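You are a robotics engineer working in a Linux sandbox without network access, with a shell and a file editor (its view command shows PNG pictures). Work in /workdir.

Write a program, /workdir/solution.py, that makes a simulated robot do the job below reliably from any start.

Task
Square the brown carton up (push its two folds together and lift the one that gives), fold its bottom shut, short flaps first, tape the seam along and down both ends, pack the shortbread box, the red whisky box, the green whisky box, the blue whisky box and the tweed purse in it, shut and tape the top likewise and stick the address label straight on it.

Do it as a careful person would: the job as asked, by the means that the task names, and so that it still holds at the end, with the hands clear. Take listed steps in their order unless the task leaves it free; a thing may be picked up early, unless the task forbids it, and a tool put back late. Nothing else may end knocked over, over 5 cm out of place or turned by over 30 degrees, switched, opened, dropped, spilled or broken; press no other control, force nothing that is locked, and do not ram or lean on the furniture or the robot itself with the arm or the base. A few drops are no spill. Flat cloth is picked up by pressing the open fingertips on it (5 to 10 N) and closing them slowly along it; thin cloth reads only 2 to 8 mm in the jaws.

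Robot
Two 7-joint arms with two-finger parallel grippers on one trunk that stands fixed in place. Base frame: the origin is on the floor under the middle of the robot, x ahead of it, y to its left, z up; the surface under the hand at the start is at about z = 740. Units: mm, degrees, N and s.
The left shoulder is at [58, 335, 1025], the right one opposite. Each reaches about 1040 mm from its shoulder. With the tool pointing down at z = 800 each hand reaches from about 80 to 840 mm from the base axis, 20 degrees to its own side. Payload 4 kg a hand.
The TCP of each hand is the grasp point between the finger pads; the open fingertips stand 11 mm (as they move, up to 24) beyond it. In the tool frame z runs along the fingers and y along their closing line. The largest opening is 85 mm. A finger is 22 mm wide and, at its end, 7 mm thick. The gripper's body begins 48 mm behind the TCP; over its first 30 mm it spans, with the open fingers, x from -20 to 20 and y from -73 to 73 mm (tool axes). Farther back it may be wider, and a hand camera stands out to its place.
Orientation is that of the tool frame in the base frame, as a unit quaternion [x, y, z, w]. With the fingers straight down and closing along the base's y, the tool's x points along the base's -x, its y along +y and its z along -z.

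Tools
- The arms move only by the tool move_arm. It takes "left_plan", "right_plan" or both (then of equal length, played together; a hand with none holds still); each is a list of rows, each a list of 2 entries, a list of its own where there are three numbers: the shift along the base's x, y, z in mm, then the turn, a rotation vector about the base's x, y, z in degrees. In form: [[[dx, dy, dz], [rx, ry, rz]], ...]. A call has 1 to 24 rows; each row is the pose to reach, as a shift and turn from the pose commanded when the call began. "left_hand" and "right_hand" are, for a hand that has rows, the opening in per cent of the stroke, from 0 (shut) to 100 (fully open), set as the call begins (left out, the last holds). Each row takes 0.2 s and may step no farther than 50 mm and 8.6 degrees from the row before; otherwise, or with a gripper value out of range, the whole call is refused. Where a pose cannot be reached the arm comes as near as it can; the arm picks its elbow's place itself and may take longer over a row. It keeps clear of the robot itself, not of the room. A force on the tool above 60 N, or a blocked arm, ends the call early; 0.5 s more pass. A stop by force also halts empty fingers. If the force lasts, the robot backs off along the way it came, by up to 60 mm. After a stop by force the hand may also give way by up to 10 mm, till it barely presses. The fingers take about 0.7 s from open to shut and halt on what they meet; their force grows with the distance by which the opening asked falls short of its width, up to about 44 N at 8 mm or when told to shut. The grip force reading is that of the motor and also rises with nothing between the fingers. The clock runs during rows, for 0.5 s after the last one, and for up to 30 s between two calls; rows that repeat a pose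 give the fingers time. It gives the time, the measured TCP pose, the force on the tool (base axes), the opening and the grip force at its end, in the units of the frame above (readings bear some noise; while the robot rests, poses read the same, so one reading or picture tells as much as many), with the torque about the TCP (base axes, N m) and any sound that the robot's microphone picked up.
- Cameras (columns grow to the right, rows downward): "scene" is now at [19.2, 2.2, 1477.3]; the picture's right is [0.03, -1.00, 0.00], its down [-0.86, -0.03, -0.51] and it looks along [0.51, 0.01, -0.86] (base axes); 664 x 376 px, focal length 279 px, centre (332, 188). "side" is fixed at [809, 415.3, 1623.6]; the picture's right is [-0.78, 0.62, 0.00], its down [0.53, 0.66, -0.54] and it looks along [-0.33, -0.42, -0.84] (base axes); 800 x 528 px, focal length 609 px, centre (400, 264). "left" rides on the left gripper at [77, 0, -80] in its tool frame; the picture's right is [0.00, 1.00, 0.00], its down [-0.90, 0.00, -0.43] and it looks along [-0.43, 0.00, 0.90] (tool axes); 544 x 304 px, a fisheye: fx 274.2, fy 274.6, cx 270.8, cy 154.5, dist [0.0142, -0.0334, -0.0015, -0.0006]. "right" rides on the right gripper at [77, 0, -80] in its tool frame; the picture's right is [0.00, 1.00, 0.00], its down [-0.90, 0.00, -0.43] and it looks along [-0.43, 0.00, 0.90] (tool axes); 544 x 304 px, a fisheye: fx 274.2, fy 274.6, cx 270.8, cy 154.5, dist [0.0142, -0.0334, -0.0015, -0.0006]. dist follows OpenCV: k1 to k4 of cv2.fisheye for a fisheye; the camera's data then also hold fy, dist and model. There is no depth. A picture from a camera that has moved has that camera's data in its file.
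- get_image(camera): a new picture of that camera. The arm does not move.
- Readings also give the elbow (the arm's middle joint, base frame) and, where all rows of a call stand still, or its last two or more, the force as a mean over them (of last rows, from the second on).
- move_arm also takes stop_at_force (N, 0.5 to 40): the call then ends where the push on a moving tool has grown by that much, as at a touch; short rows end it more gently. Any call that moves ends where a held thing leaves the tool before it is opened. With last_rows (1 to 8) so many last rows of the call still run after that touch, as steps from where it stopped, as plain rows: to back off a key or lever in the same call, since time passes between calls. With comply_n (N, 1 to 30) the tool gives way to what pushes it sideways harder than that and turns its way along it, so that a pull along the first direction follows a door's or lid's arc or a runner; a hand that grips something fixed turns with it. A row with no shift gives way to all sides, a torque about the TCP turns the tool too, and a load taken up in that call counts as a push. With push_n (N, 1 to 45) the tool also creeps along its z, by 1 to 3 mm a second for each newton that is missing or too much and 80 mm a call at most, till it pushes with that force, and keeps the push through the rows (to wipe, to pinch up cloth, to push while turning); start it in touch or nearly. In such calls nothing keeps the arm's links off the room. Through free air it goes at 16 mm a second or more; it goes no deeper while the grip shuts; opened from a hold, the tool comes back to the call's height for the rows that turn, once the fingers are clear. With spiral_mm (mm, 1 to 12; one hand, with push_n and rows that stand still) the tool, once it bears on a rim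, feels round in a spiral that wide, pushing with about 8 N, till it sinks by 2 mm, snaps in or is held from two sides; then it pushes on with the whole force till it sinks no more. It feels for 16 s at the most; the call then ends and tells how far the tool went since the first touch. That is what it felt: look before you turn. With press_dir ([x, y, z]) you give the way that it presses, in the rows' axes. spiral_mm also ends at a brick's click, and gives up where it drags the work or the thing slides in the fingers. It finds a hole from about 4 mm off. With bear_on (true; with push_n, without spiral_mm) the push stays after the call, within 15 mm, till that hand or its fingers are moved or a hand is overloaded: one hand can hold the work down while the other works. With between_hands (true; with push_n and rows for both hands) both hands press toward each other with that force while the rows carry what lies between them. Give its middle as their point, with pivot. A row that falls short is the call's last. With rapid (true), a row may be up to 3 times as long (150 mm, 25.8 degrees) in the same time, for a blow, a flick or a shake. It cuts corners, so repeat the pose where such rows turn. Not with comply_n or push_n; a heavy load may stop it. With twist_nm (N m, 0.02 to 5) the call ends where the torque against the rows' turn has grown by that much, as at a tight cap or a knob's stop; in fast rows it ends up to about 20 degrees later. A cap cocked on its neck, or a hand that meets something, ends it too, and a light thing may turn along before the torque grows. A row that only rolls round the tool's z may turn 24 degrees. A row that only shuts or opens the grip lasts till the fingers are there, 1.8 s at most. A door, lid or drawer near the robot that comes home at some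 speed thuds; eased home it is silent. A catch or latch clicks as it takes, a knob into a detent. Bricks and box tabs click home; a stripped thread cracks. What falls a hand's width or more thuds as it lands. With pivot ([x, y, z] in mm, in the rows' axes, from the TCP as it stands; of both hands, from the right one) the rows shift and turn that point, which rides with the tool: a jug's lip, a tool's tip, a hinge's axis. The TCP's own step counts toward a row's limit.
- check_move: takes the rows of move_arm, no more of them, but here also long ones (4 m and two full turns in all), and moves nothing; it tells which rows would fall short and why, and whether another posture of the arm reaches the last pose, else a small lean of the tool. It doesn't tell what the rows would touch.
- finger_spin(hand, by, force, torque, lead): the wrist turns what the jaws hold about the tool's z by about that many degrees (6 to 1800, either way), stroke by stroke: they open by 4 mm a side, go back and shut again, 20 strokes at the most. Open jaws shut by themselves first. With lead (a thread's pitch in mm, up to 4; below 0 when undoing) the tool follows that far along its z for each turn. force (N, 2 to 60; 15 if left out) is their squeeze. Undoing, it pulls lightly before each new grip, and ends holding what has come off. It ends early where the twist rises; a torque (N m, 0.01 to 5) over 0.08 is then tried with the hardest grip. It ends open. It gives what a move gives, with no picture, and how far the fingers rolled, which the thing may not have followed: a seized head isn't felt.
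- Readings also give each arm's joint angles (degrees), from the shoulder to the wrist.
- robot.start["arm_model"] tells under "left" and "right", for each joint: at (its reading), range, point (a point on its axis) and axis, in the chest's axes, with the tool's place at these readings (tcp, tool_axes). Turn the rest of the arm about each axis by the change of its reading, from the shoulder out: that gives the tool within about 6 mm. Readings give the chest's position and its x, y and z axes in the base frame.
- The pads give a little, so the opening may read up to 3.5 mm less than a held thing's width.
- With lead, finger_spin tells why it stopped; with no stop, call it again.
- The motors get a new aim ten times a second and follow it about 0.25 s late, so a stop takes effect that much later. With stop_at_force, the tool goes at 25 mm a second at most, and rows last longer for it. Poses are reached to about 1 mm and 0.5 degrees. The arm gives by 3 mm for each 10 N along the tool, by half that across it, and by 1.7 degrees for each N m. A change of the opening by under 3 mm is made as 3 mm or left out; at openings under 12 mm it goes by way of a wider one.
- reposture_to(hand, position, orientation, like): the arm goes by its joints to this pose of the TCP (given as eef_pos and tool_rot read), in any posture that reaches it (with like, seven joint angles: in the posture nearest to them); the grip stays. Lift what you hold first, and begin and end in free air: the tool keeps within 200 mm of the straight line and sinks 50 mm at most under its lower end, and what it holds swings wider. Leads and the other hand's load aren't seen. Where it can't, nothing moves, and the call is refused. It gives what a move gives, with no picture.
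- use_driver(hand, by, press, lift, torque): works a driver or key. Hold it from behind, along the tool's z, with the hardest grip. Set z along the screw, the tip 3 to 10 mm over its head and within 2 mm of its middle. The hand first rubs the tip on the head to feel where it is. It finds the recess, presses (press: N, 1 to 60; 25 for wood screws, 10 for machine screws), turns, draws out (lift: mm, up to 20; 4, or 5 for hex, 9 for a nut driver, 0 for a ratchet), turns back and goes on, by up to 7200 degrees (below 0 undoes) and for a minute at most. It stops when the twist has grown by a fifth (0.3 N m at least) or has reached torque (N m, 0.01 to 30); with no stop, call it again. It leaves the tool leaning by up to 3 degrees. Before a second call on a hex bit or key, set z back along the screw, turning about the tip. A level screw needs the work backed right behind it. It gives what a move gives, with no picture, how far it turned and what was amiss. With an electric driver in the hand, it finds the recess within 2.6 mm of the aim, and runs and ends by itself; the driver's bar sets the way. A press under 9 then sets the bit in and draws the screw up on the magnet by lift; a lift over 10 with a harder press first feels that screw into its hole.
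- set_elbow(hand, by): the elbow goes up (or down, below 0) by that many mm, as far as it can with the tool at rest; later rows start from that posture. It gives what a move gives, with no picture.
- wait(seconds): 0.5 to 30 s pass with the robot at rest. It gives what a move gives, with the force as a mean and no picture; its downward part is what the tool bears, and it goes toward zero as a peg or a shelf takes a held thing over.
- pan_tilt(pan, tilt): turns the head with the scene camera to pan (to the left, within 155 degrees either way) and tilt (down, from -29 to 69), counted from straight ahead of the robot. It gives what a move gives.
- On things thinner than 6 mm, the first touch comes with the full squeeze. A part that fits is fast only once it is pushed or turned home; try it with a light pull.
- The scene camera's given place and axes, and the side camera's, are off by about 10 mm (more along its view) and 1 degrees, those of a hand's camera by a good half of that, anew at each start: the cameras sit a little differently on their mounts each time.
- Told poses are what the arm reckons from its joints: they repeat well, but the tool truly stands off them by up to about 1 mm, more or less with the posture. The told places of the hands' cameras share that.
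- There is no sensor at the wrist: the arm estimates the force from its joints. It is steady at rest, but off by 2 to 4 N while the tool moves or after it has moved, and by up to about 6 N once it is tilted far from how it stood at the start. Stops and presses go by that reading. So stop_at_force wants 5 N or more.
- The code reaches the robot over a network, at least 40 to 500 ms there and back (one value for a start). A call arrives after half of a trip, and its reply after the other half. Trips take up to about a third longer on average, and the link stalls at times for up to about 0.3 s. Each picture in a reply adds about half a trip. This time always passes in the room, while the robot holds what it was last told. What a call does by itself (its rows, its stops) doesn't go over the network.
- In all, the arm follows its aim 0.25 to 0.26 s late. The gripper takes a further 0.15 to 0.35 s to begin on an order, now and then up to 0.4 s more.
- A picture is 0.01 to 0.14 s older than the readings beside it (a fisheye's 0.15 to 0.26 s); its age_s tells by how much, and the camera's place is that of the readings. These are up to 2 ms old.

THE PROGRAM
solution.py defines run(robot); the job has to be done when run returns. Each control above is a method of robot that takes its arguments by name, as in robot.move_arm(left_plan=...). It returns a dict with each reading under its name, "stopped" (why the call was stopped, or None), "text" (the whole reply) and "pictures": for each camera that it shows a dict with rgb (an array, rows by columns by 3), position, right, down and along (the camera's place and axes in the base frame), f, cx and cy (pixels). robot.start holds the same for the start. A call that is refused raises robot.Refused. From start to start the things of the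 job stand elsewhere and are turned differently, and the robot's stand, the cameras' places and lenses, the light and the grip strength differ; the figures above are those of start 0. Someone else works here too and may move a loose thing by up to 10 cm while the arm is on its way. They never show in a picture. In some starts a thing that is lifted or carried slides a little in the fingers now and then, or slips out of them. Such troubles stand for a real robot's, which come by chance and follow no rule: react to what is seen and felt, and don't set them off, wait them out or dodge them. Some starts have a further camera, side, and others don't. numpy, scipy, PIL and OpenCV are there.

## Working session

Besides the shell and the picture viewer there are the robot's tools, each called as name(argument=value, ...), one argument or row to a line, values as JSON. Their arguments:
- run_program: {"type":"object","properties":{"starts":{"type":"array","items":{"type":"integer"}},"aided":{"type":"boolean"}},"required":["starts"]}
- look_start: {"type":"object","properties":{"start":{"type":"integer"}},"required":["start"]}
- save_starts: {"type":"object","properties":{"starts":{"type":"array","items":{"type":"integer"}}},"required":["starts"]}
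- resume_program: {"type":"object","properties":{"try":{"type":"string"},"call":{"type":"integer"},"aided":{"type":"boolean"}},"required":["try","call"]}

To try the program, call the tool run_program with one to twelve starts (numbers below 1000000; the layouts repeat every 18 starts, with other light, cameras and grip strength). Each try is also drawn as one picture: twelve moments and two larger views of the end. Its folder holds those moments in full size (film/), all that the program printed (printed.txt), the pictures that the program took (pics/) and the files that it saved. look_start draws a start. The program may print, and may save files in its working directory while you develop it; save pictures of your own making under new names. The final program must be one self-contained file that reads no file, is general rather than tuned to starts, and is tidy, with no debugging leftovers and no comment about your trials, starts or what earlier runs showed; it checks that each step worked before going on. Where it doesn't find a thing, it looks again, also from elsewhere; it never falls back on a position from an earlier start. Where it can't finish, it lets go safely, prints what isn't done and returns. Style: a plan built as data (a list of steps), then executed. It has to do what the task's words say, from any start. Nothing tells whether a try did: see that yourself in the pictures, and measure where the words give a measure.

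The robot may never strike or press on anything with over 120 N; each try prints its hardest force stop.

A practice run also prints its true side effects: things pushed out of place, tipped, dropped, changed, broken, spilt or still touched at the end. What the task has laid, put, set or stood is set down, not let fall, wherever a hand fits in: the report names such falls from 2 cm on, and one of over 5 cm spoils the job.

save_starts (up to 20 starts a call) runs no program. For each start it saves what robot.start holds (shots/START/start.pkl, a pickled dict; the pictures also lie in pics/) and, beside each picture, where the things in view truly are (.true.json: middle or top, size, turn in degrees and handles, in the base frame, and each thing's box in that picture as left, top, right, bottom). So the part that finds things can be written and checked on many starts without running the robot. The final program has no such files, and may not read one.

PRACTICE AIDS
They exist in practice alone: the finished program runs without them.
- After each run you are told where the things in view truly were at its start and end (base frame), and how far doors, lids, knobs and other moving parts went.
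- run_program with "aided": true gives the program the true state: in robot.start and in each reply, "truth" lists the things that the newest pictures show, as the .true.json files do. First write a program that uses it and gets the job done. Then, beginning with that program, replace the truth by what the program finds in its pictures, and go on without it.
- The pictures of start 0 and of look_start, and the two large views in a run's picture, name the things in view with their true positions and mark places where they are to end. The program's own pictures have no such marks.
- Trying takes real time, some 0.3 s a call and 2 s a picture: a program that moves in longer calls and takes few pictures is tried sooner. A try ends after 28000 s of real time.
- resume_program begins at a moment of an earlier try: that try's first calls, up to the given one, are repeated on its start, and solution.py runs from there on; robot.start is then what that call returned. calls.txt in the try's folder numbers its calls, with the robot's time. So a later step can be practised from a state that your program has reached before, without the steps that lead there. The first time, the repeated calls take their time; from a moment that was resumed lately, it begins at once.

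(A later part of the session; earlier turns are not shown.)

```bash
cd /workdir && cat src/b_truth.py src/dev.py mk.py lg.sh mock2.sh
```

```text
import json, pickle
MOCK = False


class Senses(Arms):
    def __init__(self, robot):
        super().__init__(robot)
        self.flaps = [[0, 0], [0, 0]]
        self.carton = self.gun = self.label = self.in_hand = None
        self.things = {}

    def look(self, tag, cams=("scene", "left", "right")):
        pics, truth = {}, []
        for c in cams:
            r = self.robot.get_image(camera=c)
            pics[c] = dict(r["pictures"][c]); truth += r.get("truth", [])
            pics[c]["rgb"] = cv2.imencode(".png", pics[c]["rgb"])[1]
        self.state["truth"] = truth
        MOCK or pickle.dump(dict(tag=tag, pics=pics, truth=truth, state={k: v for k, v in self.state.items() if k != "pictures"},
                         job={k: v for k, v in self.__dict__.items() if k not in SKIP}), open(f"look_{self.robot.n:04d}.pkl", "wb"))

    def true(self, name):
        return [] if MOCK else [t for t in self.state.get("truth", []) if t["name"] == name]

    def survey(self):
        lays = json.load(open('/workdir/layouts.json'))
        c = [t for t in self.robot.start["truth"] if t["name"] == "whisky box"][0]
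        lay = min(lays.values(), key=lambda l: min([norm(vec(*t['centre']) - c['centre']) for t in l['truth'] if t['name'] == c['name']]))
        self.room = np.array(lay['room'])
        get = lambda n: [t for t in lay['truth'] if t['name'] == n]
        c = (get("brown carton") + [dict(centre=[506, 77], yaw=-111)])[0]
        self.flat = flat_pose(*c["centre"][:2], c["yaw"])
        g = get("red tape gun")
        g = flat_pose(*g[0]["centre"][:2], g[0]["yaw"]) if g else self.room @ pose((225, -290, 0))
        self.gun = g @ pose((142, -51, 29))
        l = get("address label")[0]
        self.label = flat_pose(*l["centre"][:2], l["yaw"] + 90, 815)
        w = sorted(get("whisky box"), key=lambda t: t.get("colour", 0))
        self.things = {n: flat_pose(*t["centre"][:2], t["yaw"], t["centre"][2]) for n, t in zip(GOODS, get("shortbread box") + w + get("tweed purse"))}
        self.robot.pan_tilt(pan=0, tilt=58)
        self.look("start", ["scene"])
        for h in HANDS: self.park(h)
        for pan in (25, -25, 0):
            self.robot.pan_tilt(pan=pan, tilt=58)
            self.look("survey", ["scene"])
        self.find_gun(); self.find_flat()
        middle = at(self.flat, (75, 0, 0))
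        for h in HANDS:
            for yaw, height in ((0, 320), (90, 200), (180, 280)):
                ahead = turn(Z, yaw * SIDE[h]) @ X
                self.travel(h, viewpoint(middle + (Z - 0.4 * ahead) * height, middle, -ahead))
                self.look("calib", [h])
            self.park(h)

    def moved(self, old, new, within, what):
        d = norm(old[:3, 3] - new[:3, 3]) + abs(wrap(difference(old, new)[1][2], 180))
        if d > 7: print(what, 'off', ints((new - old)[:2, 3]), round(wrap(difference(old, new)[1][2], 180)), end='; ')
        if d > within: raise Trouble(f"the {what} has moved")

    def find_flat(self, within=1e9):
        self.look("flat")
        for c in self.true("brown carton")[:1]:
            old, self.flat = self.flat, flat_pose(*c["centre"][:2], c["yaw"])
            self.moved(old, self.flat, within, "flat")

    def find_gun(self, within=1e9):
        self.look("gun")
        for c in self.true("red tape gun")[:1]:
            old, self.gun = self.gun, flat_pose(*c["centre"][:2], c["yaw"]) @ pose((142, -51, 29))
            self.moved(old, self.gun, within, "gun")

    def find_carton(self, within=1e9):
        self.look("carton")
        c = self.true("brown carton")
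        if not c:
            MOCK or print('no carton truth', end='; ')
            return
        c = c[0]
        old = self.carton
        new = pose(old[:3, 3], turn(Z, wrap(c["yaw"] - yaw_of(old), 180)) @ old[:3, :3]) if abs(old[2, 0]) < 0.5 else old.copy()
        n = new[:3, 1] * np.sign(new[:3, 1] @ (old[:3, 3] - c["centre"]))
        new[:2, 3] = (c["centre"] + n * 76.5)[:2]
        self.carton = new
        self.moved(old, new, within, "carton")

    def find_thing(self, name, within=1e9):
        self.look(name)
        old = self.things[name]
        c = [c for c in self.true(name if "whisky" not in name else "whisky box")
             if not any(norm(p[:3, 3] - c["centre"]) < norm(old[:3, 3] - c["centre"]) for n, p in self.things.items() if "whisky" in n and "whisky" in name)]
        c = [t for t in c if norm(old[:3, 3] - t["centre"]) < 130]
        if c:
            t = min(c, key=lambda c: norm(old[:3, 3] - c["centre"]))
            self.things[name] = flat_pose(*t["centre"][:2], t["yaw"], old[2, 3])
            self.moved(old, self.things[name], within, name)

    def find_held_gun(self):
        self.look("held gun")
        g = self.true("red tape gun")
        if not g: return
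        tool = self.tool("right")
        def err(p):
            f = tool @ inv(pose((p[1], 0, p[2])) @ self.in_hand @ pose(rot=turn(Y, p[0])))
            return np.r_[at(f, (-142, 51, 0)) - g[0]["centre"], 5 * (np.degrees(np.arccos(f[2, 2])) - g[0]["tilt"])]
        r = optimize.least_squares(err, [0., 0, 0]); p = r.x
        print("held gun", p)
        self.in_hand = pose((p[1], 0, p[2])) @ self.in_hand @ pose(rot=turn(Y, p[0]))

    def find_label(self, within=1e9):
        self.look("label")
        for l in self.true("address label")[:1]:
            old, self.label = self.label, flat_pose(*l["centre"][:2], l["yaw"] + 90, 815)
            self.moved(old, self.label, within, "label")

    def check_tape(self):
        self.look("taped")

    def check_label(self):
        self.look("labelled")
        for h in HANDS: self.park(h)
        self.look("labelled")


import json, pickle, os, traceback
np.set_printoptions(precision=1, suppress=True, linewidth=170)
import builtins
say = builtins.print
def print(*a, **k): builtins.print(*a, **{**k, 'flush': True}, file=sys.stdout if MOCK else OUT)
import sys
OUT = open('out.txt', 'w')
CFG = json.load(open('/workdir/dev.json'))


class Counting:
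    def __init__(s, robot, n): s.r, s.n, s.start, s.Refused = robot, n, robot.start, robot.Refused
    def __getattr__(s, k):
        def call(**kw):
            r = getattr(s.r, k)(**kw)
            s.n += 1
            return r
        return call


def tr(reply):
    out = []
    for t in reply.get('truth', []):
        n = t['name']
        if CFG.get('goods') and n[:3] in ('sho', 'whi', 'twe') and t['centre'][2] > 700 and 'conn' not in n: out.append(f"{n[0]}{t['centre']}y{t['yaw']:.0f}t{t['tilt']}")
        if CFG.get('label') and 'label' in n: out.append(f"{n[:3]}{t['centre']}y{t['yaw']:.0f}t{t['tilt']}s{t['size']}")
        if CFG.get('label'): continue
        if not (n.startswith('brown carton') or 'tape' in n): continue
        n = n.replace('brown carton', 'C').replace(' flap', '').replace('bottom', 'b').replace('top', 't')
        if 'now' in t:
            if n[-1] in CFG.get('flaps', 'b') or 'wall' in n: out.append(f"{n[2].upper()}{n[-1] if 'wall' not in n else 'w'}{t['now']:.0f}")
        elif n == 'C': out.append(f"C{t['centre']}y{t['yaw']:.0f}t{t['tilt']}")
        elif n == 'C inside': pass
        elif 'gun' in n: out.append(f"G{t['centre']}y{t['yaw']:.0f}t{t['tilt']}") if CFG.get('gun') else None
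        else: out.append(str(t))
    return ' '.join(sorted(out)).replace('.0', '').replace(', ', ',')


def ints(v): return ','.join(str(int(round(x))) for x in v)


def report(s):
    l = s.state
    ex = [t.split('; the commanded')[0] for t in l['text'].split('\n') if t and not t.startswith(('time', 'left_', 'right_', 'chest', 'head', 'stops so')) and 'joints allow' not in t]
    line = f"{s.robot.n} " + ' '.join(f"{h[0]}{ints(l[h + '_eef_pos'])} F{ints(l[h + '_ft_force'])} w{l[h + '_grip_width']:.0f}" for h in HANDS) + ' ' + tr(l)
    LOG.write(line + ' ' + str(ex or '') + ' q ' + ints(s.joints('left')) + ' ' + ints(s.joints('right')) + '\n'); LOG.flush()
    if ex and CFG.get('loud', 1): print(s.robot.n, [e[:110] for e in ex])


def snap(s, *cams):
    for c in cams:
        try: s.robot.get_image(camera=c)
        except s.robot.Refused: pass


Arms.report = report
Arms.snap = snap
_rate = Arms.rate
def rate(s, hand, path, **kw):
    q, c = _rate(s, hand, path, **kw)
    QUIET or LOG.write(f'  rate {hand} {c[0]:.0f}\n')
    return q, c
Arms.rate = rate
_route = Arms.route
def route(s, hand, goal):
    r = _route(s, hand, goal)
    if r is None:
        for q in (s.joints(hand), goal):
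            c, rad = arm_balls(hand, q, s.load[hand]); D = np.array([distance_to([b], c) - rad for b in OWN_BODY + s.obstacles()])
            LOG.write(f'  NOROUTE {hand} q {ints(q)} gap {s.clearance(hand, q):.0f} static {D.min():.0f} at {np.unravel_index(D.argmin(), D.shape)}\n'.replace('np.int64', ''))
    return r
Arms.route = route
_easiest = Job.easiest
def easiest(s, paths_of, *choices, avoid=()):
    global QUIET
    QUIET = True
    r = sorted((round(s.awkwardness(paths_of(*c), avoid)), c) for c in product(*choices))
    QUIET = False
    LOG.write('  easiest ' + ' '.join(f"{a}:{[round(v) if isinstance(v, (float, np.floating)) else v for v in c]}".replace(' ', '') for a, c in r[:9]) + '\n')
    return r[0][1]
Job.easiest = easiest
QUIET = False
SKIP = ('robot', 'state', 'obstacles', 'random')


def run(robot):
    global LOG
    LOG = open('log.txt', 'w', buffering=1)
    job = Job(Counting(robot, CFG.get('call', 0)))
    names = [p[0] for p in PLAN]
    first = 0
    if CFG.get('state'):
        job.__dict__.update(pickle.load(open(CFG['state'], 'rb')))
        first = (names + ['END']).index(CFG['from'])
    if CFG.get('pre'): exec(open(CFG['pre']).read(), {**globals(), 'job': job})
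    for name, f, *args in PLAN[first:]:
        pickle.dump({k: v for k, v in job.__dict__.items() if k not in SKIP}, open(f'st_{name}.pkl', 'wb'))
        print(f'== {name} from call {job.robot.n} t={job.state["time"]:.1f}'); LOG.write(f'== {name} {job.robot.n}\n')
        if name == CFG.get('stop'): break
        try:
            for _ in range(3):
                try: f(job, *args); break
                except Trouble as e:
                    if 'has moved' not in str(e): raise
                    print(e, end='; ')
        except Trouble as e:
            say(name, 'TROUBLE', e, [f.lineno for f in traceback.extract_tb(e.__traceback__)]); job.snap('side', 'scene'); break
        if CFG.get('snap'): job.snap(*CFG['snap'])
    else:
        pickle.dump({k: v for k, v in job.__dict__.items() if k not in SKIP}, open('st_END.pkl', 'wb'))
        print(f'== END call {job.robot.n} t={job.state["time"]:.1f}'); LOG.write(f'== END {job.robot.n}\n')
    if CFG.get('post'): exec(open(CFG['post']).read(), {**globals(), 'job': job})
# mk.py [run:step[>from]] [stop=name] [k=json...]: builds solution.py for development
import sys,json,glob,re,os
cfg={'snap':['side']}
open('/workdir/solution.py','w').write('def run(robot): print("BUILD FAILED")\n')
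for a in sys.argv[1:]:
    if '=' in a:
        k,v=a.split('=',1)
        try: cfg[k]=json.loads(v)
        except Exception: cfg[k]=v
    else:
        run,step=a.split(':'); step,_,frm=step.partition('>'); run,_,st=run.partition('.'); d=glob.glob(f'/workdir/runs/{int(run):03d}_start{st or "*"}')[0]
        cfg['state']=f'{d}/st_{step}.pkl'; cfg['from']=frm or step
        cfg['call']=int(re.search(rf'== {step} (?:from )?call (\d+)',''.join(open(p).read() for p in (d+'/printed.txt',d+'/out.txt') if os.path.exists(p))).group(1))
        m=re.search(rf'== {step} (?:from )?call \d+ t=([\d.]+)',''.join(open(p).read() for p in (d+'/printed.txt',d+'/out.txt') if os.path.exists(p)))
        if m:
            C=[l.split() for l in open(d+'/calls.txt') if l[0].isdigit()]
            cfg['call']=int(min(C,key=lambda c:(abs(float(c[1])-float(m.group(1))),abs(int(c[0])-cfg['call'])))[0])
        print('resume',os.path.basename(d),cfg['call'])
json.dump(cfg,open('/workdir/dev.json','w'))
src=['a_core','b_truth' if cfg.get('truth',1) else 'b_vision','c_job','dev']
open('/workdir/solution.py','w').write(''.join(open(f'/workdir/src/{f}.py').read() for f in src))
compile(open('/workdir/solution.py').read(),'solution.py','exec')
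#!/bin/bash
# lg.sh run[.start] from_call to_call [width]
r=${1%.*}; s='*'; [[ $1 == *.* ]] && s=${1#*.}
awk -v a=$2 -v b=$3 '$1>=a && $1<=b && $1 ~ /^[0-9]+$/' runs/$(printf %03d $r)_start$s/log.txt | sed 's/ q .*//' | cut -c1-${4:-170}
#!/bin/bash
export OMP_NUM_THREADS=1 OPENBLAS_NUM_THREADS=1
(D=/tmp/mockA python mock.py 0 1 2 3 4 5 6 7 8 > /tmp/mA.txt 2>&1 &  D=/tmp/mockB python mock.py 9 10 11 12 13 14 15 16 17 > /tmp/mB.txt 2>&1; wait)
cat /tmp/mA.txt /tmp/mB.txt | cut -c1-${1:-420}; cat /tmp/mockA/log.txt /tmp/mockB/log.txt > /tmp/mlog.txt
```

```bash
cd /workdir && ls runs/ | tail; ls runs/054_start4 runs/054_start3; cat runs/054_start4/out.txt; echo; cat runs/054_start3/out.txt; echo; ./lg.sh 54.3 36 70 200; echo; ./lg.sh 54.4 30 90 160 | head -40
```

```text
050_start0
051_start0
052_start0
053_start1
053_start10
053_start3
053_start4
054_start10
054_start3
054_start4
runs/054_start3:
calls.txt
film
film.png
log.txt
look_0002.pkl
look_0006.pkl
look_0008.pkl
look_0010.pkl
look_0013.pkl
look_0016.pkl
look_0018.pkl
look_0020.pkl
look_0022.pkl
look_0026.pkl
look_0028.pkl
look_0030.pkl
look_0036.pkl
look_0046.pkl
out.txt
pics
printed.txt
solution.py
st_square.pkl
st_survey.pkl

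runs/054_start4:
calls.txt
film
film.png
log.txt
look_0002.pkl
look_0007.pkl
look_0009.pkl
look_0011.pkl
look_0014.pkl
look_0017.pkl
look_0021.pkl
look_0023.pkl
look_0027.pkl
look_0033.pkl
look_0035.pkl
look_0037.pkl
look_0042.pkl
look_0049.pkl
look_0055.pkl
look_0061.pkl
look_0067.pkl
look_0073.pkl
look_0079.pkl
look_0085.pkl
look_0091.pkl
look_0097.pkl
look_0103.pkl
look_0109.pkl
look_0115.pkl
look_0121.pkl
look_0127.pkl
out.txt
pics
printed.txt
solution.py
st_square.pkl
st_survey.pkl
== survey from call 0 t=0.0
== square from call 39 t=88.3
flat off 7,-16 14; flat off 11,-22 28; flat off 13,-22 28; flat off 12,-21 27; flat off 13,-22 27; flat off 14,-21 26; flat off 15,-21 26; 
== survey from call 0 t=0.0
== square from call 33 t=74.4
60 ['stopped in row 6 (right hand): the held thing left the tool']

37 l330,400,1080 F0,-4,0 w34 r330,-400,1080 F-2,0,1 w33 Bb0 C[564,-60,742]y-97t0 s[694,136,758]y-95t0 t[798,201,752]y-124t0 w[513,110,758]y0t0 w[597,207,758]y163t0 w[784,-35,758]y32t0 
38 l632,70,1204 F0,-4,0 w34 r330,-400,1080 F0,0,0 w33 Bb0 C[564,-60,742]y-97t0 s[694,136,758]y-95t0 t[798,201,752]y-124t0 w[513,110,758]y0t0 w[597,207,758]y163t0 w[784,-35,758]y32t0 
39 l798,113,1074 F1,-4,3 w34 r330,-400,1080 F-1,2,0 w33 Bb0 C[564,-60,742]y-97t0 s[694,136,758]y-95t0 t[798,201,752]y-124t0 w[513,110,758]y0t0 w[597,207,758]y163t0 w[784,-35,758]y32t0 
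40 l580,69,855 F2,-2,2 w34 r330,-400,1080 F-2,1,0 w33 C[564,-60,742]y-97t0 Fb0 Lb0 Lw2 s[694,136,758]y-95t0 t[798,201,752]y-124t0 w[513,110,758]y0t0 w[597,207,758]y163t0 w[784,-35,758]y32t0 
41 l580,69,855 F0,-2,2 w34 r706,-417,984 F-1,0,2 w33 C[564,-60,742]y-97t0 Fb0 Lb0 Lw2 s[694,136,758]y-95t0 t[798,201,752]y-124t0 w[513,110,758]y0t0 w[597,207,758]y163t0 w[784,-35,758]y32t0 
42 l580,69,855 F0,-3,1 w34 r688,-237,940 F0,1,2 w33 Bw178 C[564,-60,742]y-97t0 Fb0 Lb0 Lw2 s[694,136,758]y-95t0 t[798,201,752]y-124t0 w[513,110,758]y0t0 w[597,207,758]y163t0 w[784,-35,758]y32t0 
43 l580,69,855 F1,-3,1 w34 r531,-333,855 F-1,1,1 w33 Bb0 Bw178 C[564,-60,742]y-97t0 Lb0 Lw2 s[694,136,758]y-95t0 t[798,201,752]y-124t0 w[513,110,758]y0t0 w[597,207,758]y163t0 w[784,-35,758]y32t0 
47 l580,70,775 F0,-3,2 w34 r530,-333,774 F-2,1,2 w33 Bw178 C[564,-60,742]y-97t0 Lb0 Lw2 Rb-0 Rw2 s[694,136,758]y-95t0 t[798,201,752]y-124t0 w[513,110,758]y0t0 w[597,207,758]y163t0 w[784,-35,758]y32t0 
48 l580,62,766 F1,2,0 w34 r531,-327,766 F-4,-6,7 w34 Bw178 C[564,-60,742]y-97t0 Lb0 Lw2 Rb-0 Rw2 s[694,136,758]y-95t0 t[798,201,752]y-124t0 w[513,110,758]y0t0 w[597,207,758]y163t0 w[784,-35,758]y32t0 
49 l583,61,766 F3,37,6 w35 r530,-324,775 F-8,-42,4 w34 Bw175 C[566,-58,742]y-97t0 Lb0 Lw5 Rb-0 Rw5 s[694,136,758]y-95t0 t[798,201,752]y-124t0 w[513,110,758]y0t0 w[597,207,758]y163t0 w[784,-35,758]y32t
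50 l583,62,766 F1,22,6 w35 r532,-317,814 F-4,-20,5 w34 Bw160 C[566,-59,742]y-97t0 Lb0 Lw20 Rb-0 Rw20 s[694,136,758]y-95t0 t[798,201,752]y-124t0 w[513,110,758]y0t0 w[597,207,758]y163t0 w[784,-35,758]y3
51 l582,61,765 F2,7,5 w34 r532,-317,819 F-2,-8,2 w34 Bw157 C[565,-61,742]y-97t0 Lb0 Lw23 Rb-0 Rw23 s[694,136,758]y-95t0 t[798,201,752]y-124t0 w[513,110,758]y0t0 w[597,207,758]y163t0 w[784,-35,758]y32t
52 l578,65,766 F2,0,2 w34 r548,-193,910 F-3,-2,1 w34 Bb0 Bw90 C[562,-65,747]y-97t2 Lb0 Lw90 Rb-0 Rw90 s[694,136,758]y-95t0 t[798,201,752]y-124t0 w[513,110,758]y0t0 w[597,207,758]y163t0 w[784,-35,758]y
53 l577,64,766 F2,-3,3 w34 r531,-336,964 F-2,1,1 w33 Bw143 C[562,-65,744]y-97t1 Fb0 Lb0 Lw37 Rw37 s[694,136,758]y-95t0 t[798,201,752]y-124t0 w[513,110,758]y0t0 w[597,207,758]y163t0 w[784,-35,758]y32t0
54 l577,64,766 F2,-3,3 w34 r531,-335,964 F-1,1,1 w40 Bw143 C[562,-65,744]y-97t1 Fb0 Lb0 Lw37 Rw37 s[694,136,758]y-95t0 t[798,201,752]y-124t0 w[513,110,758]y0t0 w[597,207,758]y163t0 w[784,-35,758]y32t0
55 l577,64,766 F2,-3,3 w34 r501,-330,857 F-1,2,2 w40 Bw143 C[562,-65,744]y-97t1 Lb0 Lw37 Rb-0 Rw37 s[694,136,758]y-95t0 t[798,201,752]y-124t0 w[513,110,758]y0t0 w[597,207,758]y163t0 w[784,-35,758]y32t
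56 l577,64,766 F2,-3,3 w34 r530,-337,875 F-1,0,1 w40 Bw143 C[562,-65,744]y-96t1 Lb0 Lw37 Rb-0 Rw37 s[694,136,758]y-95t0 t[798,201,752]y-124t0 w[513,110,758]y0t0 w[597,207,758]y163t0 w[784,-35,758]y32t
57 l577,65,766 F2,-2,3 w34 r536,-293,826 F-2,-5,6 w41 Bb0 Bw151 C[562,-64,744]y-96t1 Lb0 Lw29 Rb-0 Rw29 s[694,136,758]y-95t0 t[798,201,752]y-124t0 w[513,110,758]y0t0 w[597,207,758]y163t0 w[784,-35,758
58 l577,66,766 F2,0,3 w34 r550,-168,907 F-3,-2,10 w42 Bb0 Bw88 C[563,-64,745]y-96t2 Lb0 Lw92 Rb-0 Rw92 s[694,136,758]y-95t0 t[798,201,752]y-124t0 w[513,110,758]y0t0 w[597,207,758]y163t0 w[784,-35,758]
59 l577,66,766 F2,-1,3 w34 r551,-166,906 F-4,-1,18 w42 Bb0 Bw87 C[563,-65,745]y-96t2 Lb0 Lw93 Rb-0 Rw93 s[694,136,758]y-95t0 t[798,201,752]y-124t0 w[513,110,758]y0t0 w[597,207,758]y163t0 w[784,-35,758
60 l589,151,882 F0,-3,1 w34 r551,-166,904 F-1,0,2 w40 Bb0 Bw109 C[565,-19,743]y-95t1 Lw71 Rb0 Rw71 s[694,137,758]y-96t0 t[798,201,752]y-124t0 w[515,123,758]y0t0 w[597,207,758]y163t0 w[784,-35,758]y32t
61 l597,207,966 F0,-5,-1 w34 r551,-166,905 F-1,0,2 w40 Bb0 Bw110 C[566,-18,744]y-95t1 Lw70 Rb0 Rw70 s[694,138,758]y-96t0 t[798,201,752]y-124t0 w[515,123,758]y0t0 w[597,207,758]y163t0 w[784,-35,758]y32
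62 l596,207,966 F0,-5,-1 w34 r564,-74,896 F-3,8,42 w45 Bb0 Bw73 C[570,-5,742]y-96t0 Lw107 Rb0 Rw107 s[699,159,758]y-98t0 t[798,201,752]y-124t0 w[517,143,758]y-5t0 w[597,207,758]y163t0 w[784,-35,758]y3

30 l330,400,1080 F2,-1,-1 w85 r330,-400,1080 F1,0,1 w85 C[480,131,742]y4t0 s[680,500,758]y-70t0 t[592,363,752]y-105t0 w[317,423,758]y-78t0 w[405,397,758]y-74t0 
31 l330,400,1080 F1,-2,-1 w85 r414,66,1015 F0,1,1 w85 Bb0 Bw178 C[480,131,742]y4t0 Fb0 Lb0 Lw2 s[680,500,758]y-70t0 t[592,363,752]y-105t0 w[317,423,758]y-78t0 w
32 l330,400,1080 F1,-2,-1 w85 r498,137,975 F1,0,2 w85 Bb0 Bw178 C[480,131,742]y4t0 Fb0 Lb0 Lw2 s[680,500,758]y-70t0 t[592,363,752]y-105t0 w[317,423,758]y-78t0 w
34 l330,400,1080 F1,-3,-1 w85 r555,144,855 F2,1,2 w85 Bb0 Bw178 C[480,131,742]y4t0 Fb0 Lw2 s[680,500,758]y-70t0 t[592,363,752]y-105t0 w[317,423,758]y-78t0 w[405
36 l330,400,1080 F1,-2,0 w85 r595,136,935 F1,0,1 w85 Bb0 Bw178 C[480,131,742]y4t0 Fb0 Lb0 Lw2 s[680,500,758]y-70t0 t[592,363,752]y-105t0 w[317,423,758]y-78t0 w[
38 l330,400,1080 F1,-2,0 w85 r568,29,974 F1,2,0 w85 Bb0 Bw178 C[480,131,742]y4t0 Fb0 Lb0 Lw2 s[680,500,758]y-70t0 t[592,363,752]y-105t0 w[317,423,758]y-78t0 w[4
39 l330,400,1080 F2,-3,0 w85 r331,-400,1080 F1,1,2 w85 C[480,131,742]y4t0 s[680,500,758]y-70t0 t[592,363,752]y-105t0 w[317,423,758]y-78t0 w[405,397,758]y-74t0 w
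43 l330,400,1080 F2,-2,0 w0 r330,-400,1080 F2,1,2 w0 C[480,131,742]y4t0 s[680,500,758]y-70t0 t[592,363,752]y-105t0 w[317,423,758]y-78t0 w[405,397,758]y-74t0 w[5
44 l517,229,874 F3,-2,1 w0 r330,-400,1080 F1,2,2 w0 Bw178 C[480,131,742]y4t0 Fb0 Lb0 Lw2 s[680,500,758]y-70t0 t[592,363,752]y-105t0 w[317,423,758]y-78t0 w[405,3
45 l517,229,874 F1,-1,0 w0 r564,-52,1144 F3,0,1 w0 Bw178 C[480,131,742]y4t0 Fb0 Lb0 Lw2 s[680,500,758]y-70t0 t[592,363,752]y-105t0 w[317,423,758]y-78t0 w[405,39
46 l516,229,874 F0,-2,0 w0 r593,44,873 F-1,1,3 w0 Bb0 Bw178 C[480,131,742]y4t0 Fb0 Lw2 Rb-0 s[680,500,758]y-70t0 t[592,363,752]y-105t0 w[317,423,758]y-78t0 w[40
50 l516,229,777 F3,-2,0 w0 r594,43,778 F2,0,2 w0 Bb0 Bw178 C[480,131,742]y4t0 Fb0 Lb0 Lw2 s[680,500,758]y-70t0 t[592,363,752]y-105t0 w[317,423,758]y-78t0 w[405,
51 l543,214,776 F0,4,8 w0 r470,28,776 F3,0,6 w0 Bb0 Bw178 C[456,154,742]y-27t0 Fb0 Lb0 Lw2 s[680,500,758]y-70t0 t[592,363,752]y-105t0 w[317,423,758]y-78t0 w[405
52 l543,213,922 F2,-1,-1 w0 r468,28,922 F1,0,1 w0 Bb0 Bw178 C[456,154,742]y-27t0 Fb0 Lb0 Lw2 s[680,500,758]y-70t0 t[592,363,752]y-105t0 w[317,423,758]y-78t0 w[4
56 l543,213,922 F2,-2,-1 w0 r467,28,922 F1,0,2 w0 Bb0 Bw178 C[456,154,742]y-27t0 Fb0 Lb0 Lw2 s[680,500,758]y-70t0 t[592,363,752]y-105t0 w[317,423,758]y-78t0 w[4
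57 l498,216,874 F1,0,-1 w0 r467,28,922 F1,0,2 w0 Bb0 Bw178 C[456,154,742]y-27t0 Fb0 Lb0 Lw2 s[680,500,758]y-70t0 t[592,363,752]y-105t0 w[317,423,758]y-78t0 w[40
58 l497,216,874 F1,0,-1 w0 r548,24,874 F0,0,3 w0 Bb0 Bw178 C[456,154,742]y-27t0 Fb0 Lw2 s[680,500,758]y-70t0 t[592,363,752]y-105t0 w[317,423,758]y-78t0 w[405,39
62 l497,217,777 F2,-1,1 w0 r548,22,777 F1,1,1 w0 Bb0 Bw178 C[456,154,742]y-27t0 Fb0 Lw2 s[680,500,758]y-70t0 t[592,363,752]y-105t0 w[317,423,758]y-78t0 w[405,39
63 l514,211,776 F0,3,4 w0 r466,15,776 F5,0,8 w0 Bb0 Bw178 C[459,153,742]y-28t0 Fb0 Lb0 Lw2 s[680,500,758]y-70t0 t[592,363,752]y-105t0 w[317,423,758]y-78t0 w[405
64 l514,210,923 F2,-1,2 w0 r464,15,922 F1,1,0 w0 Bb0 C[459,153,742]y-28t0 Fb0 Lb0 Lw2 s[680,500,758]y-70t0 t[592,363,752]y-105t0 w[317,423,758]y-78t0 w[405,397,
68 l514,209,923 F2,-1,2 w0 r464,15,922 F1,1,0 w0 Bb0 C[459,153,742]y-28t0 Fb0 Lb0 Lw2 s[680,500,758]y-70t0 t[592,363,752]y-105t0 w[317,423,758]y-78t0 w[405,397,
69 l500,214,873 F2,-1,-1 w0 r464,15,922 F1,1,0 w0 Bb0 Bw178 C[459,153,742]y-28t0 Fb0 Lb0 Lw2 s[680,500,758]y-70t0 t[592,363,752]y-105t0 w[317,423,758]y-78t0 w[4
70 l500,214,873 F2,0,-1 w0 r550,21,874 F1,1,1 w0 Bb0 Bw178 C[459,153,742]y-28t0 Fb0 Lw2 s[680,500,758]y-70t0 t[592,363,752]y-105t0 w[317,423,758]y-78t0 w[405,39
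74 l501,215,778 F0,0,-1 w0 r550,21,777 F1,1,1 w0 Bb0 Bw178 C[459,153,742]y-28t0 Fb0 Lw2 s[680,500,758]y-70t0 t[592,363,752]y-105t0 w[317,423,758]y-78t0 w[405,39
75 l516,211,776 F-2,5,6 w0 r467,14,776 F4,0,6 w0 Bb0 Bw178 C[463,152,742]y-29t0 Fb0 Lb0 Lw2 s[680,500,758]y-70t0 t[592,363,752]y-105t0 w[317,423,758]y-78t0 w[40
76 l516,208,923 F2,-1,-1 w0 r465,14,923 F1,1,1 w0 Bb0 C[463,152,742]y-29t0 Fb0 Lb0 Lw2 s[680,500,758]y-70t0 t[592,363,752]y-105t0 w[317,423,758]y-78t0 w[405,397
80 l516,208,922 F2,-1,0 w0 r465,14,923 F1,1,1 w0 Bb0 C[463,152,742]y-29t0 Fb0 Lb0 Lw2 s[680,500,758]y-70t0 t[592,363,752]y-105t0 w[317,423,758]y-78t0 w[405,397,
81 l504,212,874 F2,-1,-2 w0 r465,14,922 F1,1,1 w0 Bb0 Bw178 C[463,152,742]y-29t0 Fb0 Lb0 Lw2 s[680,500,758]y-70t0 t[592,363,752]y-105t0 w[317,423,758]y-78t0 w[4
82 l504,212,874 F2,-2,-2 w0 r553,19,874 F1,1,1 w0 Bb0 Bw178 C[463,152,742]y-29t0 Fb0 Lw2 s[680,500,758]y-70t0 t[592,363,752]y-105t0 w[317,423,758]y-78t0 w[405,3
86 l504,213,777 F1,-1,0 w0 r553,18,778 F2,1,1 w0 Bb0 Bw178 C[463,152,742]y-29t0 Fb0 Lw2 s[680,500,758]y-70t0 t[592,363,752]y-105t0 w[317,423,758]y-78t0 w[405,39
87 l517,210,775 F0,3,8 w0 r470,13,776 F5,0,5 w0 Bb0 Bw178 C[464,152,742]y-30t0 Fb0 Lb0 Lw2 s[680,500,758]y-70t0 t[592,363,752]y-105t0 w[317,423,758]y-78t0 w[405
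88 l517,208,922 F2,-1,-1 w0 r468,12,922 F2,0,1 w0 Bb0 C[464,152,742]y-30t0 Fb0 Lb0 Lw2 s[680,500,758]y-70t0 t[592,363,752]y-105t0 w[317,423,758]y-78t0 w[405,397
```

```bash
cd /workdir && cat runs/054_start10/out.txt | tr '\n' ' ' | cut -c1-3500; ls runs/054_start10 | tr '\n' ' '; ls runs/054_start10/pics | wc -l
```

```text
== survey from call 0 t=0.0 == square from call 39 t=95.3 66 ['stopped in row 7 (right hand): the held thing left the tool'] == bottomup from call 70 t=174.8 == short1 from call 89 t=213.9 == lengthwise from call 107 t=276.3 place (155, 30, 5, 36) 9 [8, 20, 27, 36] == long1 from call 146 t=357.8 == gun1 from call 160 t=396.3 carton off 1,-11 0; gun off -1,-9 -1; == ready1 from call 180 t=423.1 held gun [ 1.1 -3.  -1.1] == tape1 from call 203 t=464.7 wall 121 6.1 [122.  -38.7] 210 ['heard: rip'] wall 116.0 1.5 [120.4 -39.1] wall 114.0 1.0 [119.8 -39.9] 212 ['heard: rip'] 214 ['heard: rip'] 215 ['heard: rip, rip, rip, rip'] 216 ['heard: rip'] 217 ['stopped in row 2 (left hand): the held thing left the tool'] 221 ['heard: rip, rip, rip, rip'] 222 ['heard: rip'] wall -123.2 4.6 [-126.8  -13.1] 226 ['heard: rip'] wall -118.6 2.3 [-124.4  -13.2] wall -116.3 -0.2 [-122.8  -13.3] 228 ['heard: rip'] [-122.6  -49.5] [-4.5 -1.3 -7.1] 22.5 229 ['heard: snap'] == back1 from call 231 t=534.0 == check1 from call 240 t=558.8 == onside from call 243 t=558.8 == upright from call 260 t=593.3 == spread from call 278 t=622.9 == pack1 from call 294 t=662.6 317 ['stopped in row 11 (left hand): the force on the tool changed by as much as was asked'] == pack2 from call 319 t=707.4 340 ['stopped in row 3 (left hand): the force on the tool changed by as much as was asked'] == pack3 from call 342 t=739.8 362 ['stopped in row 11 (left hand): the force on the tool changed by as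 much as was asked'] == pack4 from call 364 t=769.3 385 ['stopped in row 11 (left hand): the force on the tool changed by as much as was asked'] == pack5 from call 387 t=807.5 408 ['stopped in row 11 (left hand): the force on the tool changed by as much as was asked'] == shut2 from call 410 t=841.0 == place2 from call 436 t=913.6 place (175, 65, 4, 27) 9 [8, 20, 27, 36] == gun2 from call 454 t=956.8 == ready2 from call 472 t=976.0 held gun [ 1.1 -2.6  0.1] == tape2 from call 494 t=1014.2 500 ['heard: rip'] wall 121 0.3 [126.5 -38.8] 501 ['heard: rip'] 503 ['heard: rip'] 504 ['heard: rip, rip, rip'] 505 ['heard: rip'] 506 ['stopped in row 2 (left hand): the held thing left the tool'] 510 ['heard: rip, rip, rip, rip'] 511 ['heard: rip'] 514 ['heard: rip'] wall -116.5 3.3 [-121.   -15.1] wall -113.2 0.6 [-119.8  -15.3] 516 ['heard: rip'] [-119.7  -50.3] [-6.4 -0.6 -5.6] 22.5 517 ['heard: snap'] == back2 from call 519 t=1079.2 == check2 from call 527 t=1099.6 == place3 from call 530 t=1099.6 == label from call 547 t=1128.1 == stick from call 560 t=1147.8 == check3 from call 591 t=1213.3 == END call 600 t=1229.6 
calls.txt film film.png log.txt look_0002.pkl look_0007.pkl look_0009.pkl look_0011.pkl look_0014.pkl look_0017.pkl look_0022.pkl look_0024.pkl look_0027.pkl look_0032.pkl look_0034.pkl look_0036.pkl look_0042.pkl look_0051.pkl look_0073.pkl look_0082.pkl look_0092.pkl look_0103.pkl look_0110.pkl look_0119.pkl look_0129.pkl look_0139.pkl look_0149.pkl look_0157.pkl look_0163.pkl look_0166.pkl look_0174.pkl look_0179.pkl look_0183.pkl look_0198.pkl look_0203.pkl look_0206.pkl look_0243.pkl look_0246.pkl look_0253.pkl look_0263.pkl look_0271.pkl look_0281.pkl look_0291.pkl look_0297.pkl look_0300.pkl look_0308.pkl look_0315.pkl look_0322.pkl look_0325.pkl look_0331.pkl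 look_0337.pkl look_0345.pkl look_0348.pkl look_0354.pkl look_0360.pkl look_0367.pkl look_0370.pkl look_0376.pkl look_0383.pkl look_0390.pkl look_0393.pkl look_0399.pkl look_0406.pkl look_0413.pkl look_0421.pkl look_0439.pkl look_0447.pkl look_0457.pkl look_0460.pkl look_0466.pkl look_0471.pkl look_0475.pkl look_0489.pkl look_0494.pkl look_0497.pkl look_0530.pkl look_0533.pkl look_0540.pkl look_0550.pkl look_0556.pkl look_0563.pkl look_0572.pkl look_0594.pkl look_0600.pkl out.txt pics printed.txt solution.py st_END.pkl st_back1.pkl st_back2.pkl st_bottomup.pkl st_check1.pkl st_check2.pkl st_check3.pkl st_gun1.pkl st_gun2.pkl st_label.pkl st_lengthwise.pkl st_long1.pkl st_onside.pkl st_pack1.pkl st_pack2.pkl st_pack3.pkl st_pack4.pkl st_pack5.pkl st_place2.pkl st_place3.pkl st_ready1.pkl st_ready2.pkl st_short1.pkl st_shut2.pkl st_spread.pkl st_square.pkl st_stick.pkl st_survey.pkl st_tape1.pkl st_tape2.pkl st_upright.pkl 448
```

View /workdir/runs/054_start10/film.png

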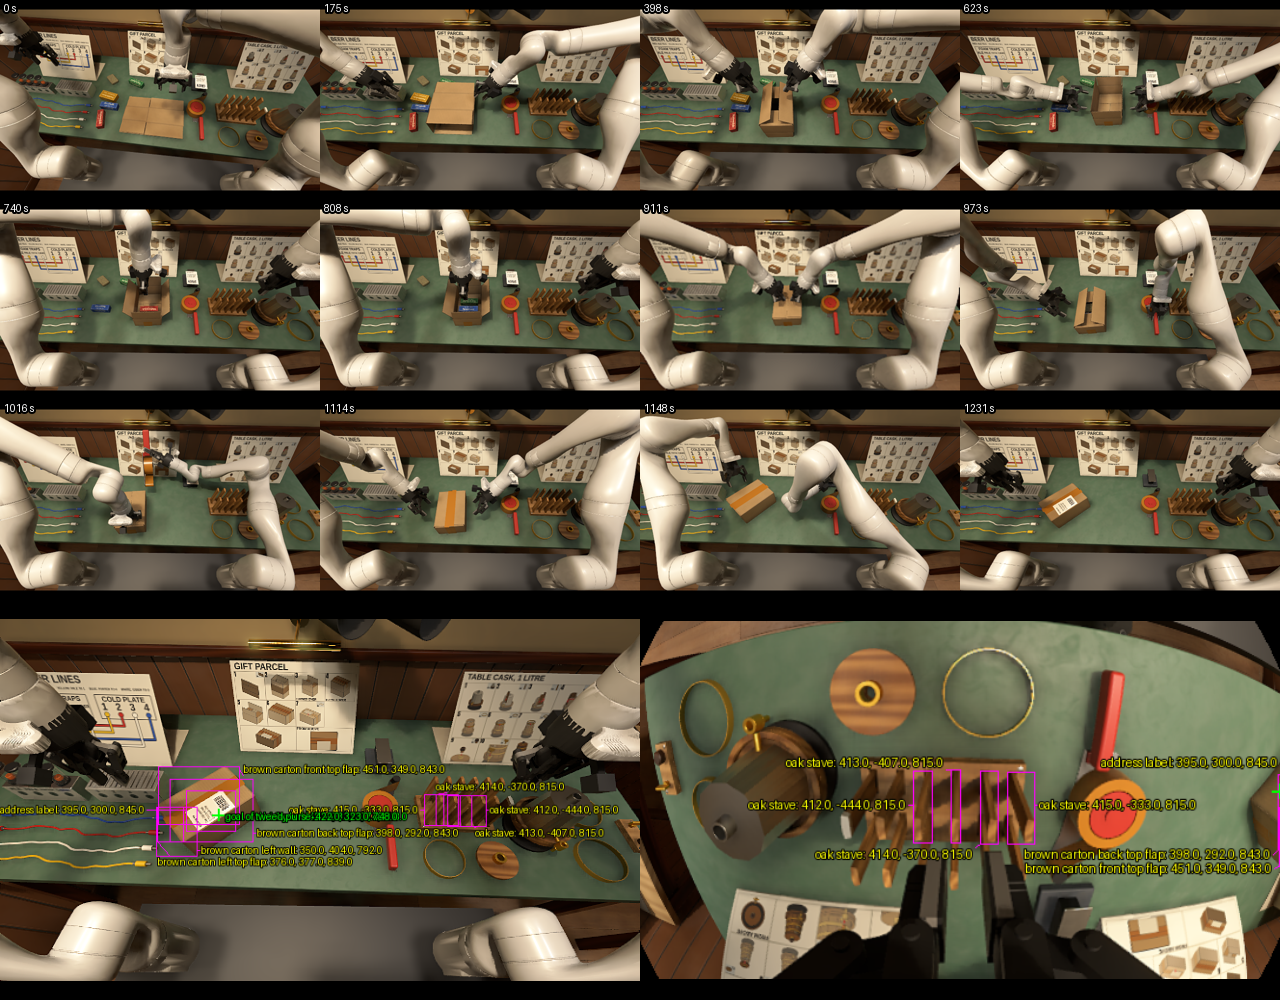

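View /workdir/runs/054_start4/film.png

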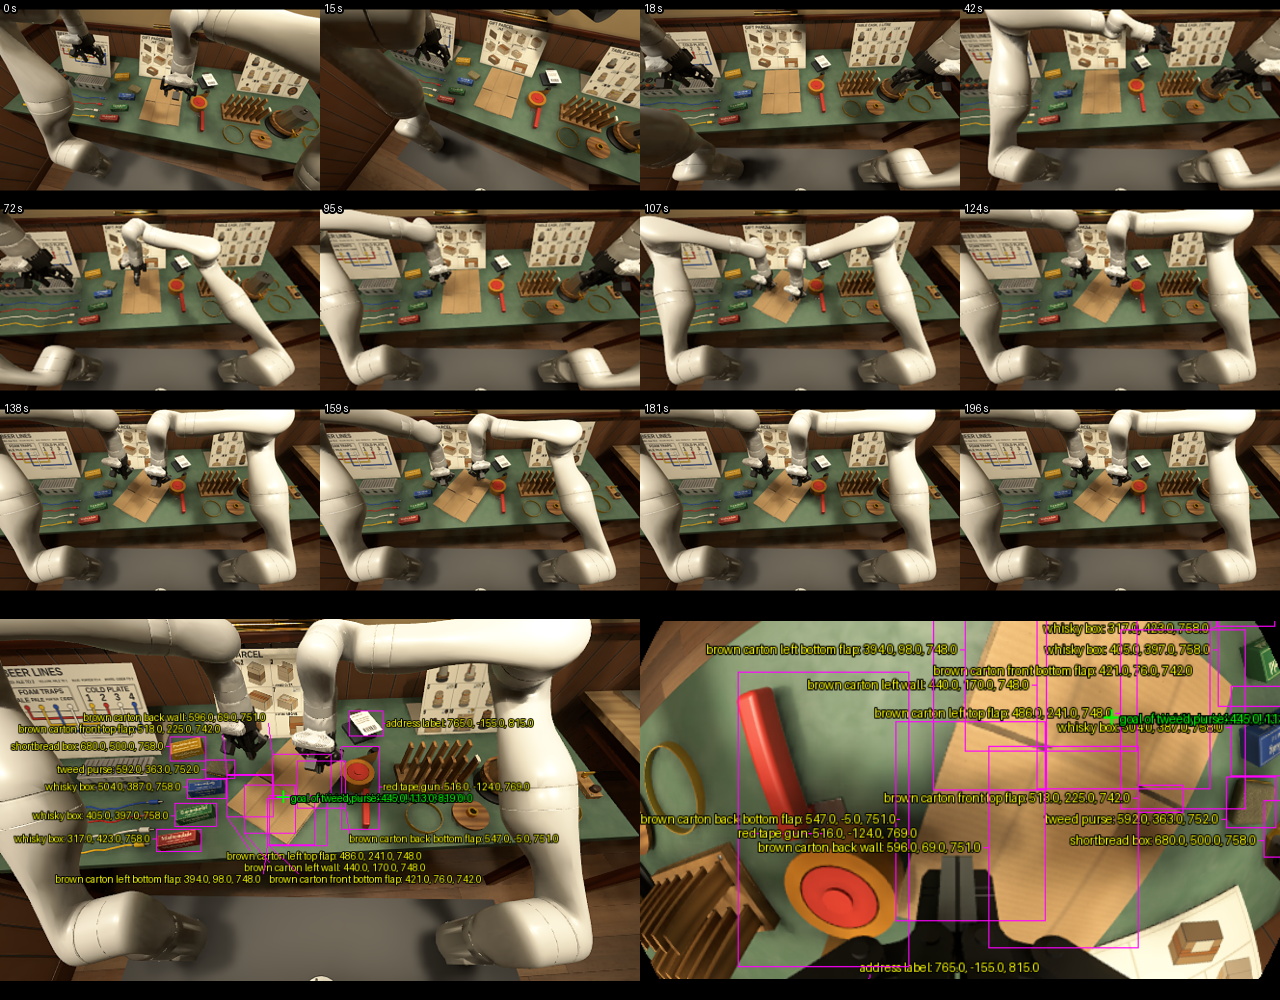

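```bash
cd /workdir && ./lg.sh 54.10 52 70 125; ls runs/054_start3/film runs/054_start3/pics | tr '\n' ' '; cat runs/054_start3/calls.txt | tail -22 | cut -c1-150; cat crop.py mont.py
```

```text
52 l391,278,775 F1,0,0 w34 r385,-129,774 F-1,0,0 w34 Bw178 C[389,147,742]y-91t0 Lb0 Lw2 Rb-0 Rw2 s[490,382,758]y77t0 t[648,40
53 l391,270,766 F0,9,1 w34 r384,-122,766 F-2,-8,4 w34 Bw178 C[389,147,742]y-91t0 Lb0 Lw2 Rb-0 Rw2 s[490,382,758]y77t0 t[648,4
54 l391,266,766 F-1,43,1 w34 r382,-124,773 F-3,-41,2 w34 Bw176 C[388,144,742]y-92t0 Lb0 Lw4 Rb-0 Rw4 s[490,382,758]y77t0 t[64
55 l391,268,766 F-1,22,3 w34 r384,-116,812 F-2,-21,4 w34 Bw160 C[388,145,742]y-91t0 Lb0 Lw20 Rb-0 Rw20 s[490,382,758]y77t0 t[
56 l391,269,765 F-1,6,2 w34 r384,-115,818 F-2,-8,0 w34 Bw159 C[388,145,743]y-91t1 Lb0 Lw21 Rb-0 Rw21 s[490,382,758]y77t0 t[64
57 l391,275,766 F0,2,0 w34 r388,12,910 F-1,-2,-1 w34 Bw91 C[388,144,747]y-91t2 Lb0 Lw89 Rb-0 Rw89 s[490,382,758]y77t0 t[648,4
58 l391,275,767 F1,0,0 w34 r384,-132,964 F-2,-1,0 w34 Bw144 C[388,144,742]y-91t0 Fb0 Lb0 Lw36 Rw36 s[490,382,758]y77t0 t[648,
59 l391,275,767 F1,0,0 w34 r384,-132,964 F-2,-1,0 w40 Bw144 C[388,144,742]y-91t0 Fb0 Lb0 Lw36 Rw36 s[490,382,758]y77t0 t[648,
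60 l391,275,767 F0,0,0 w34 r466,-230,875 F-1,-1,-2 w40 C[388,144,742]y-91t0 Lb0 Lw36 s[490,382,758]y77t0 t[648,407,752]y45t0 
61 l391,275,767 F1,0,0 w34 r384,-133,874 F-2,-1,-2 w40 Bw144 C[388,144,742]y-91t0 Fb0 Lb0 Lw36 Rw36 s[490,382,758]y77t0 t[648
62 l391,275,767 F1,0,1 w34 r384,-83,826 F-2,0,0 w40 Bb0 Bw152 C[388,150,742]y-91t0 Lb0 Lw28 Rb-0 Rw28 s[490,382,758]y77t0 t[6
63 l392,278,768 F1,5,2 w34 r387,39,905 F0,-1,4 w40 Bb0 Bw90 C[389,144,742]y-91t0 Lb0 Lw90 Rb-0 Rw90 s[490,382,758]y77t0 t[648
64 l392,278,768 F1,5,2 w34 r387,41,904 F-2,-1,19 w42 Bb0 Bw89 C[389,144,742]y-91t0 Lb0 Lw91 Rb-0 Rw91 s[490,382,758]y77t0 t[6
65 l394,414,966 F-1,0,-1 w34 r387,41,904 F-2,-1,19 w42 Bb0 Bw88 C[389,144,742]y-91t0 Fb0 Rb-0 Rw92 s[490,382,758]y77t0 t[648,
66 l394,414,966 F0,1,-1 w34 r389,118,862 F0,0,-1 w40 Bb0 Bw45 C[389,136,742]y-91t0 Fb0 Rb-0 Rw135 s[490,382,758]y77t0 t[648,4
67 l394,414,966 F0,0,0 w34 r388,122,867 F-2,-1,0 w40 Bb0 Bw48 C[389,144,742]y-91t0 Fb0 Rb-0 Rw132 s[490,382,758]y77t0 t[648,4
69 l394,414,966 F0,0,-1 w34 r387,38,904 F-2,2,5 w40 Bb0 Bw84 C[389,144,742]y-91t0 Lw96 Rb-0 Rw96 s[490,382,758]y77t0 t[648,40
70 l394,414,966 F0,0,-1 w34 r386,-12,954 F0,-1,-1 w40 Bb0 Bw93 C[389,144,742]y-91t0 Lw87 Rb-0 Rw87 s[490,382,758]y77t0 t[648,
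runs/054_start3/film: 00_0s.png 01_11s.png 02_15s.png 03_23s.png 04_41s.png 05_55s.png 06_74s.png 07_83s.png 08_102s.png 09_118s.png 10_132s.png 11_143s.png  runs/054_start3/pics: 000_left.json 000_left.png 000_right.json 000_right.png 000_scene.json 000_scene.png 000_side.json 000_side.png 002_scene.json 002_scene.png 007_scene.json 007_scene.png 009_scene.json 009_scene.png 011_scene.json 011_scene.png 012_scene.json 012_scene.png 013_left.json 013_left.png 014_right.json 014_right.png 015_scene.json 015_scene.png 016_left.json 016_left.png 017_right.json 017_right.png 020_left.json 020_left.png 023_left.json 023_left.png 026_left.json 026_left.png 032_right.json 032_right.png 035_right.json 035_right.png 038_right.json 038_right.png 044_scene.json 044_scene.png 045_left.json 045_left.png 046_right.json 046_right.png 058_scene.json 058_scene.png 059_left.json 059_left.png 060_right.json 060_right.png 082_side.json 082_side.png 083_scene.json 083_scene.png 43 102.0 s reposture_to
44 102.3 s get_image
45 102.6 s get_image
46 102.9 s get_image
47 104.3 s move_arm
48 106.1 s move_arm
49 108.4 s move_arm
50 110.7 s move_arm
51 112.2 s move_arm
52 117.8 s move_arm
53 122.7 s move_arm
54 124.4 s move_arm
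55 127.0 s reposture_to
56 129.8 s reposture_to
57 131.9 s move_arm
58 134.8 s move_arm
59 136.7 s move_arm
60 139.0 s move_arm
61 140.5 s move_arm
62 142.6 s move_arm
63 142.8 s get_image
64 143.1 s get_image
import sys
from PIL import Image, ImageDraw
import numpy as np, os
# crop.py out cols scale x0 y0 x1 y1 files...
out,cols,sc=sys.argv[1],int(sys.argv[2]),float(sys.argv[3]); box=tuple(map(int,sys.argv[4:8])); fs=sys.argv[8:]
w,h=int((box[2]-box[0])*sc),int((box[3]-box[1])*sc)
W=Image.new('RGB',(w*cols,h*((len(fs)+cols-1)//cols)))
for k,f in enumerate(fs):
    i=Image.open(f).convert('RGB').crop(box).resize((w,h),Image.LANCZOS)
    i=Image.fromarray((255*(np.array(i)/255.)**0.65).astype('uint8'))
    ImageDraw.Draw(i).text((3,3),os.path.basename(f),fill=(255,255,0)); W.paste(i,((k%cols)*w,(k//cols)*h))
W.save(out)
import sys,glob,os
from PIL import Image, ImageDraw
# mont.py out cols scale files...
out,cols,sc=sys.argv[1],int(sys.argv[2]),float(sys.argv[3]); fs=sys.argv[4:]
ims=[Image.open(f).convert('RGB') for f in fs]
w=int(max(i.width for i in ims)*sc); h=int(max(i.height for i in ims)*sc)
W=Image.new('RGB',(w*cols,h*((len(ims)+cols-1)//cols)))
for k,(f,i) in enumerate(zip(fs,ims)):
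    i=i.resize((int(i.width*sc),int(i.height*sc)),Image.LANCZOS)
    ImageDraw.Draw(i).text((3,3),os.path.basename(f),fill=(255,255,0))
    W.paste(i,((k%cols)*w,(k//cols)*h))
W.save(out)
```

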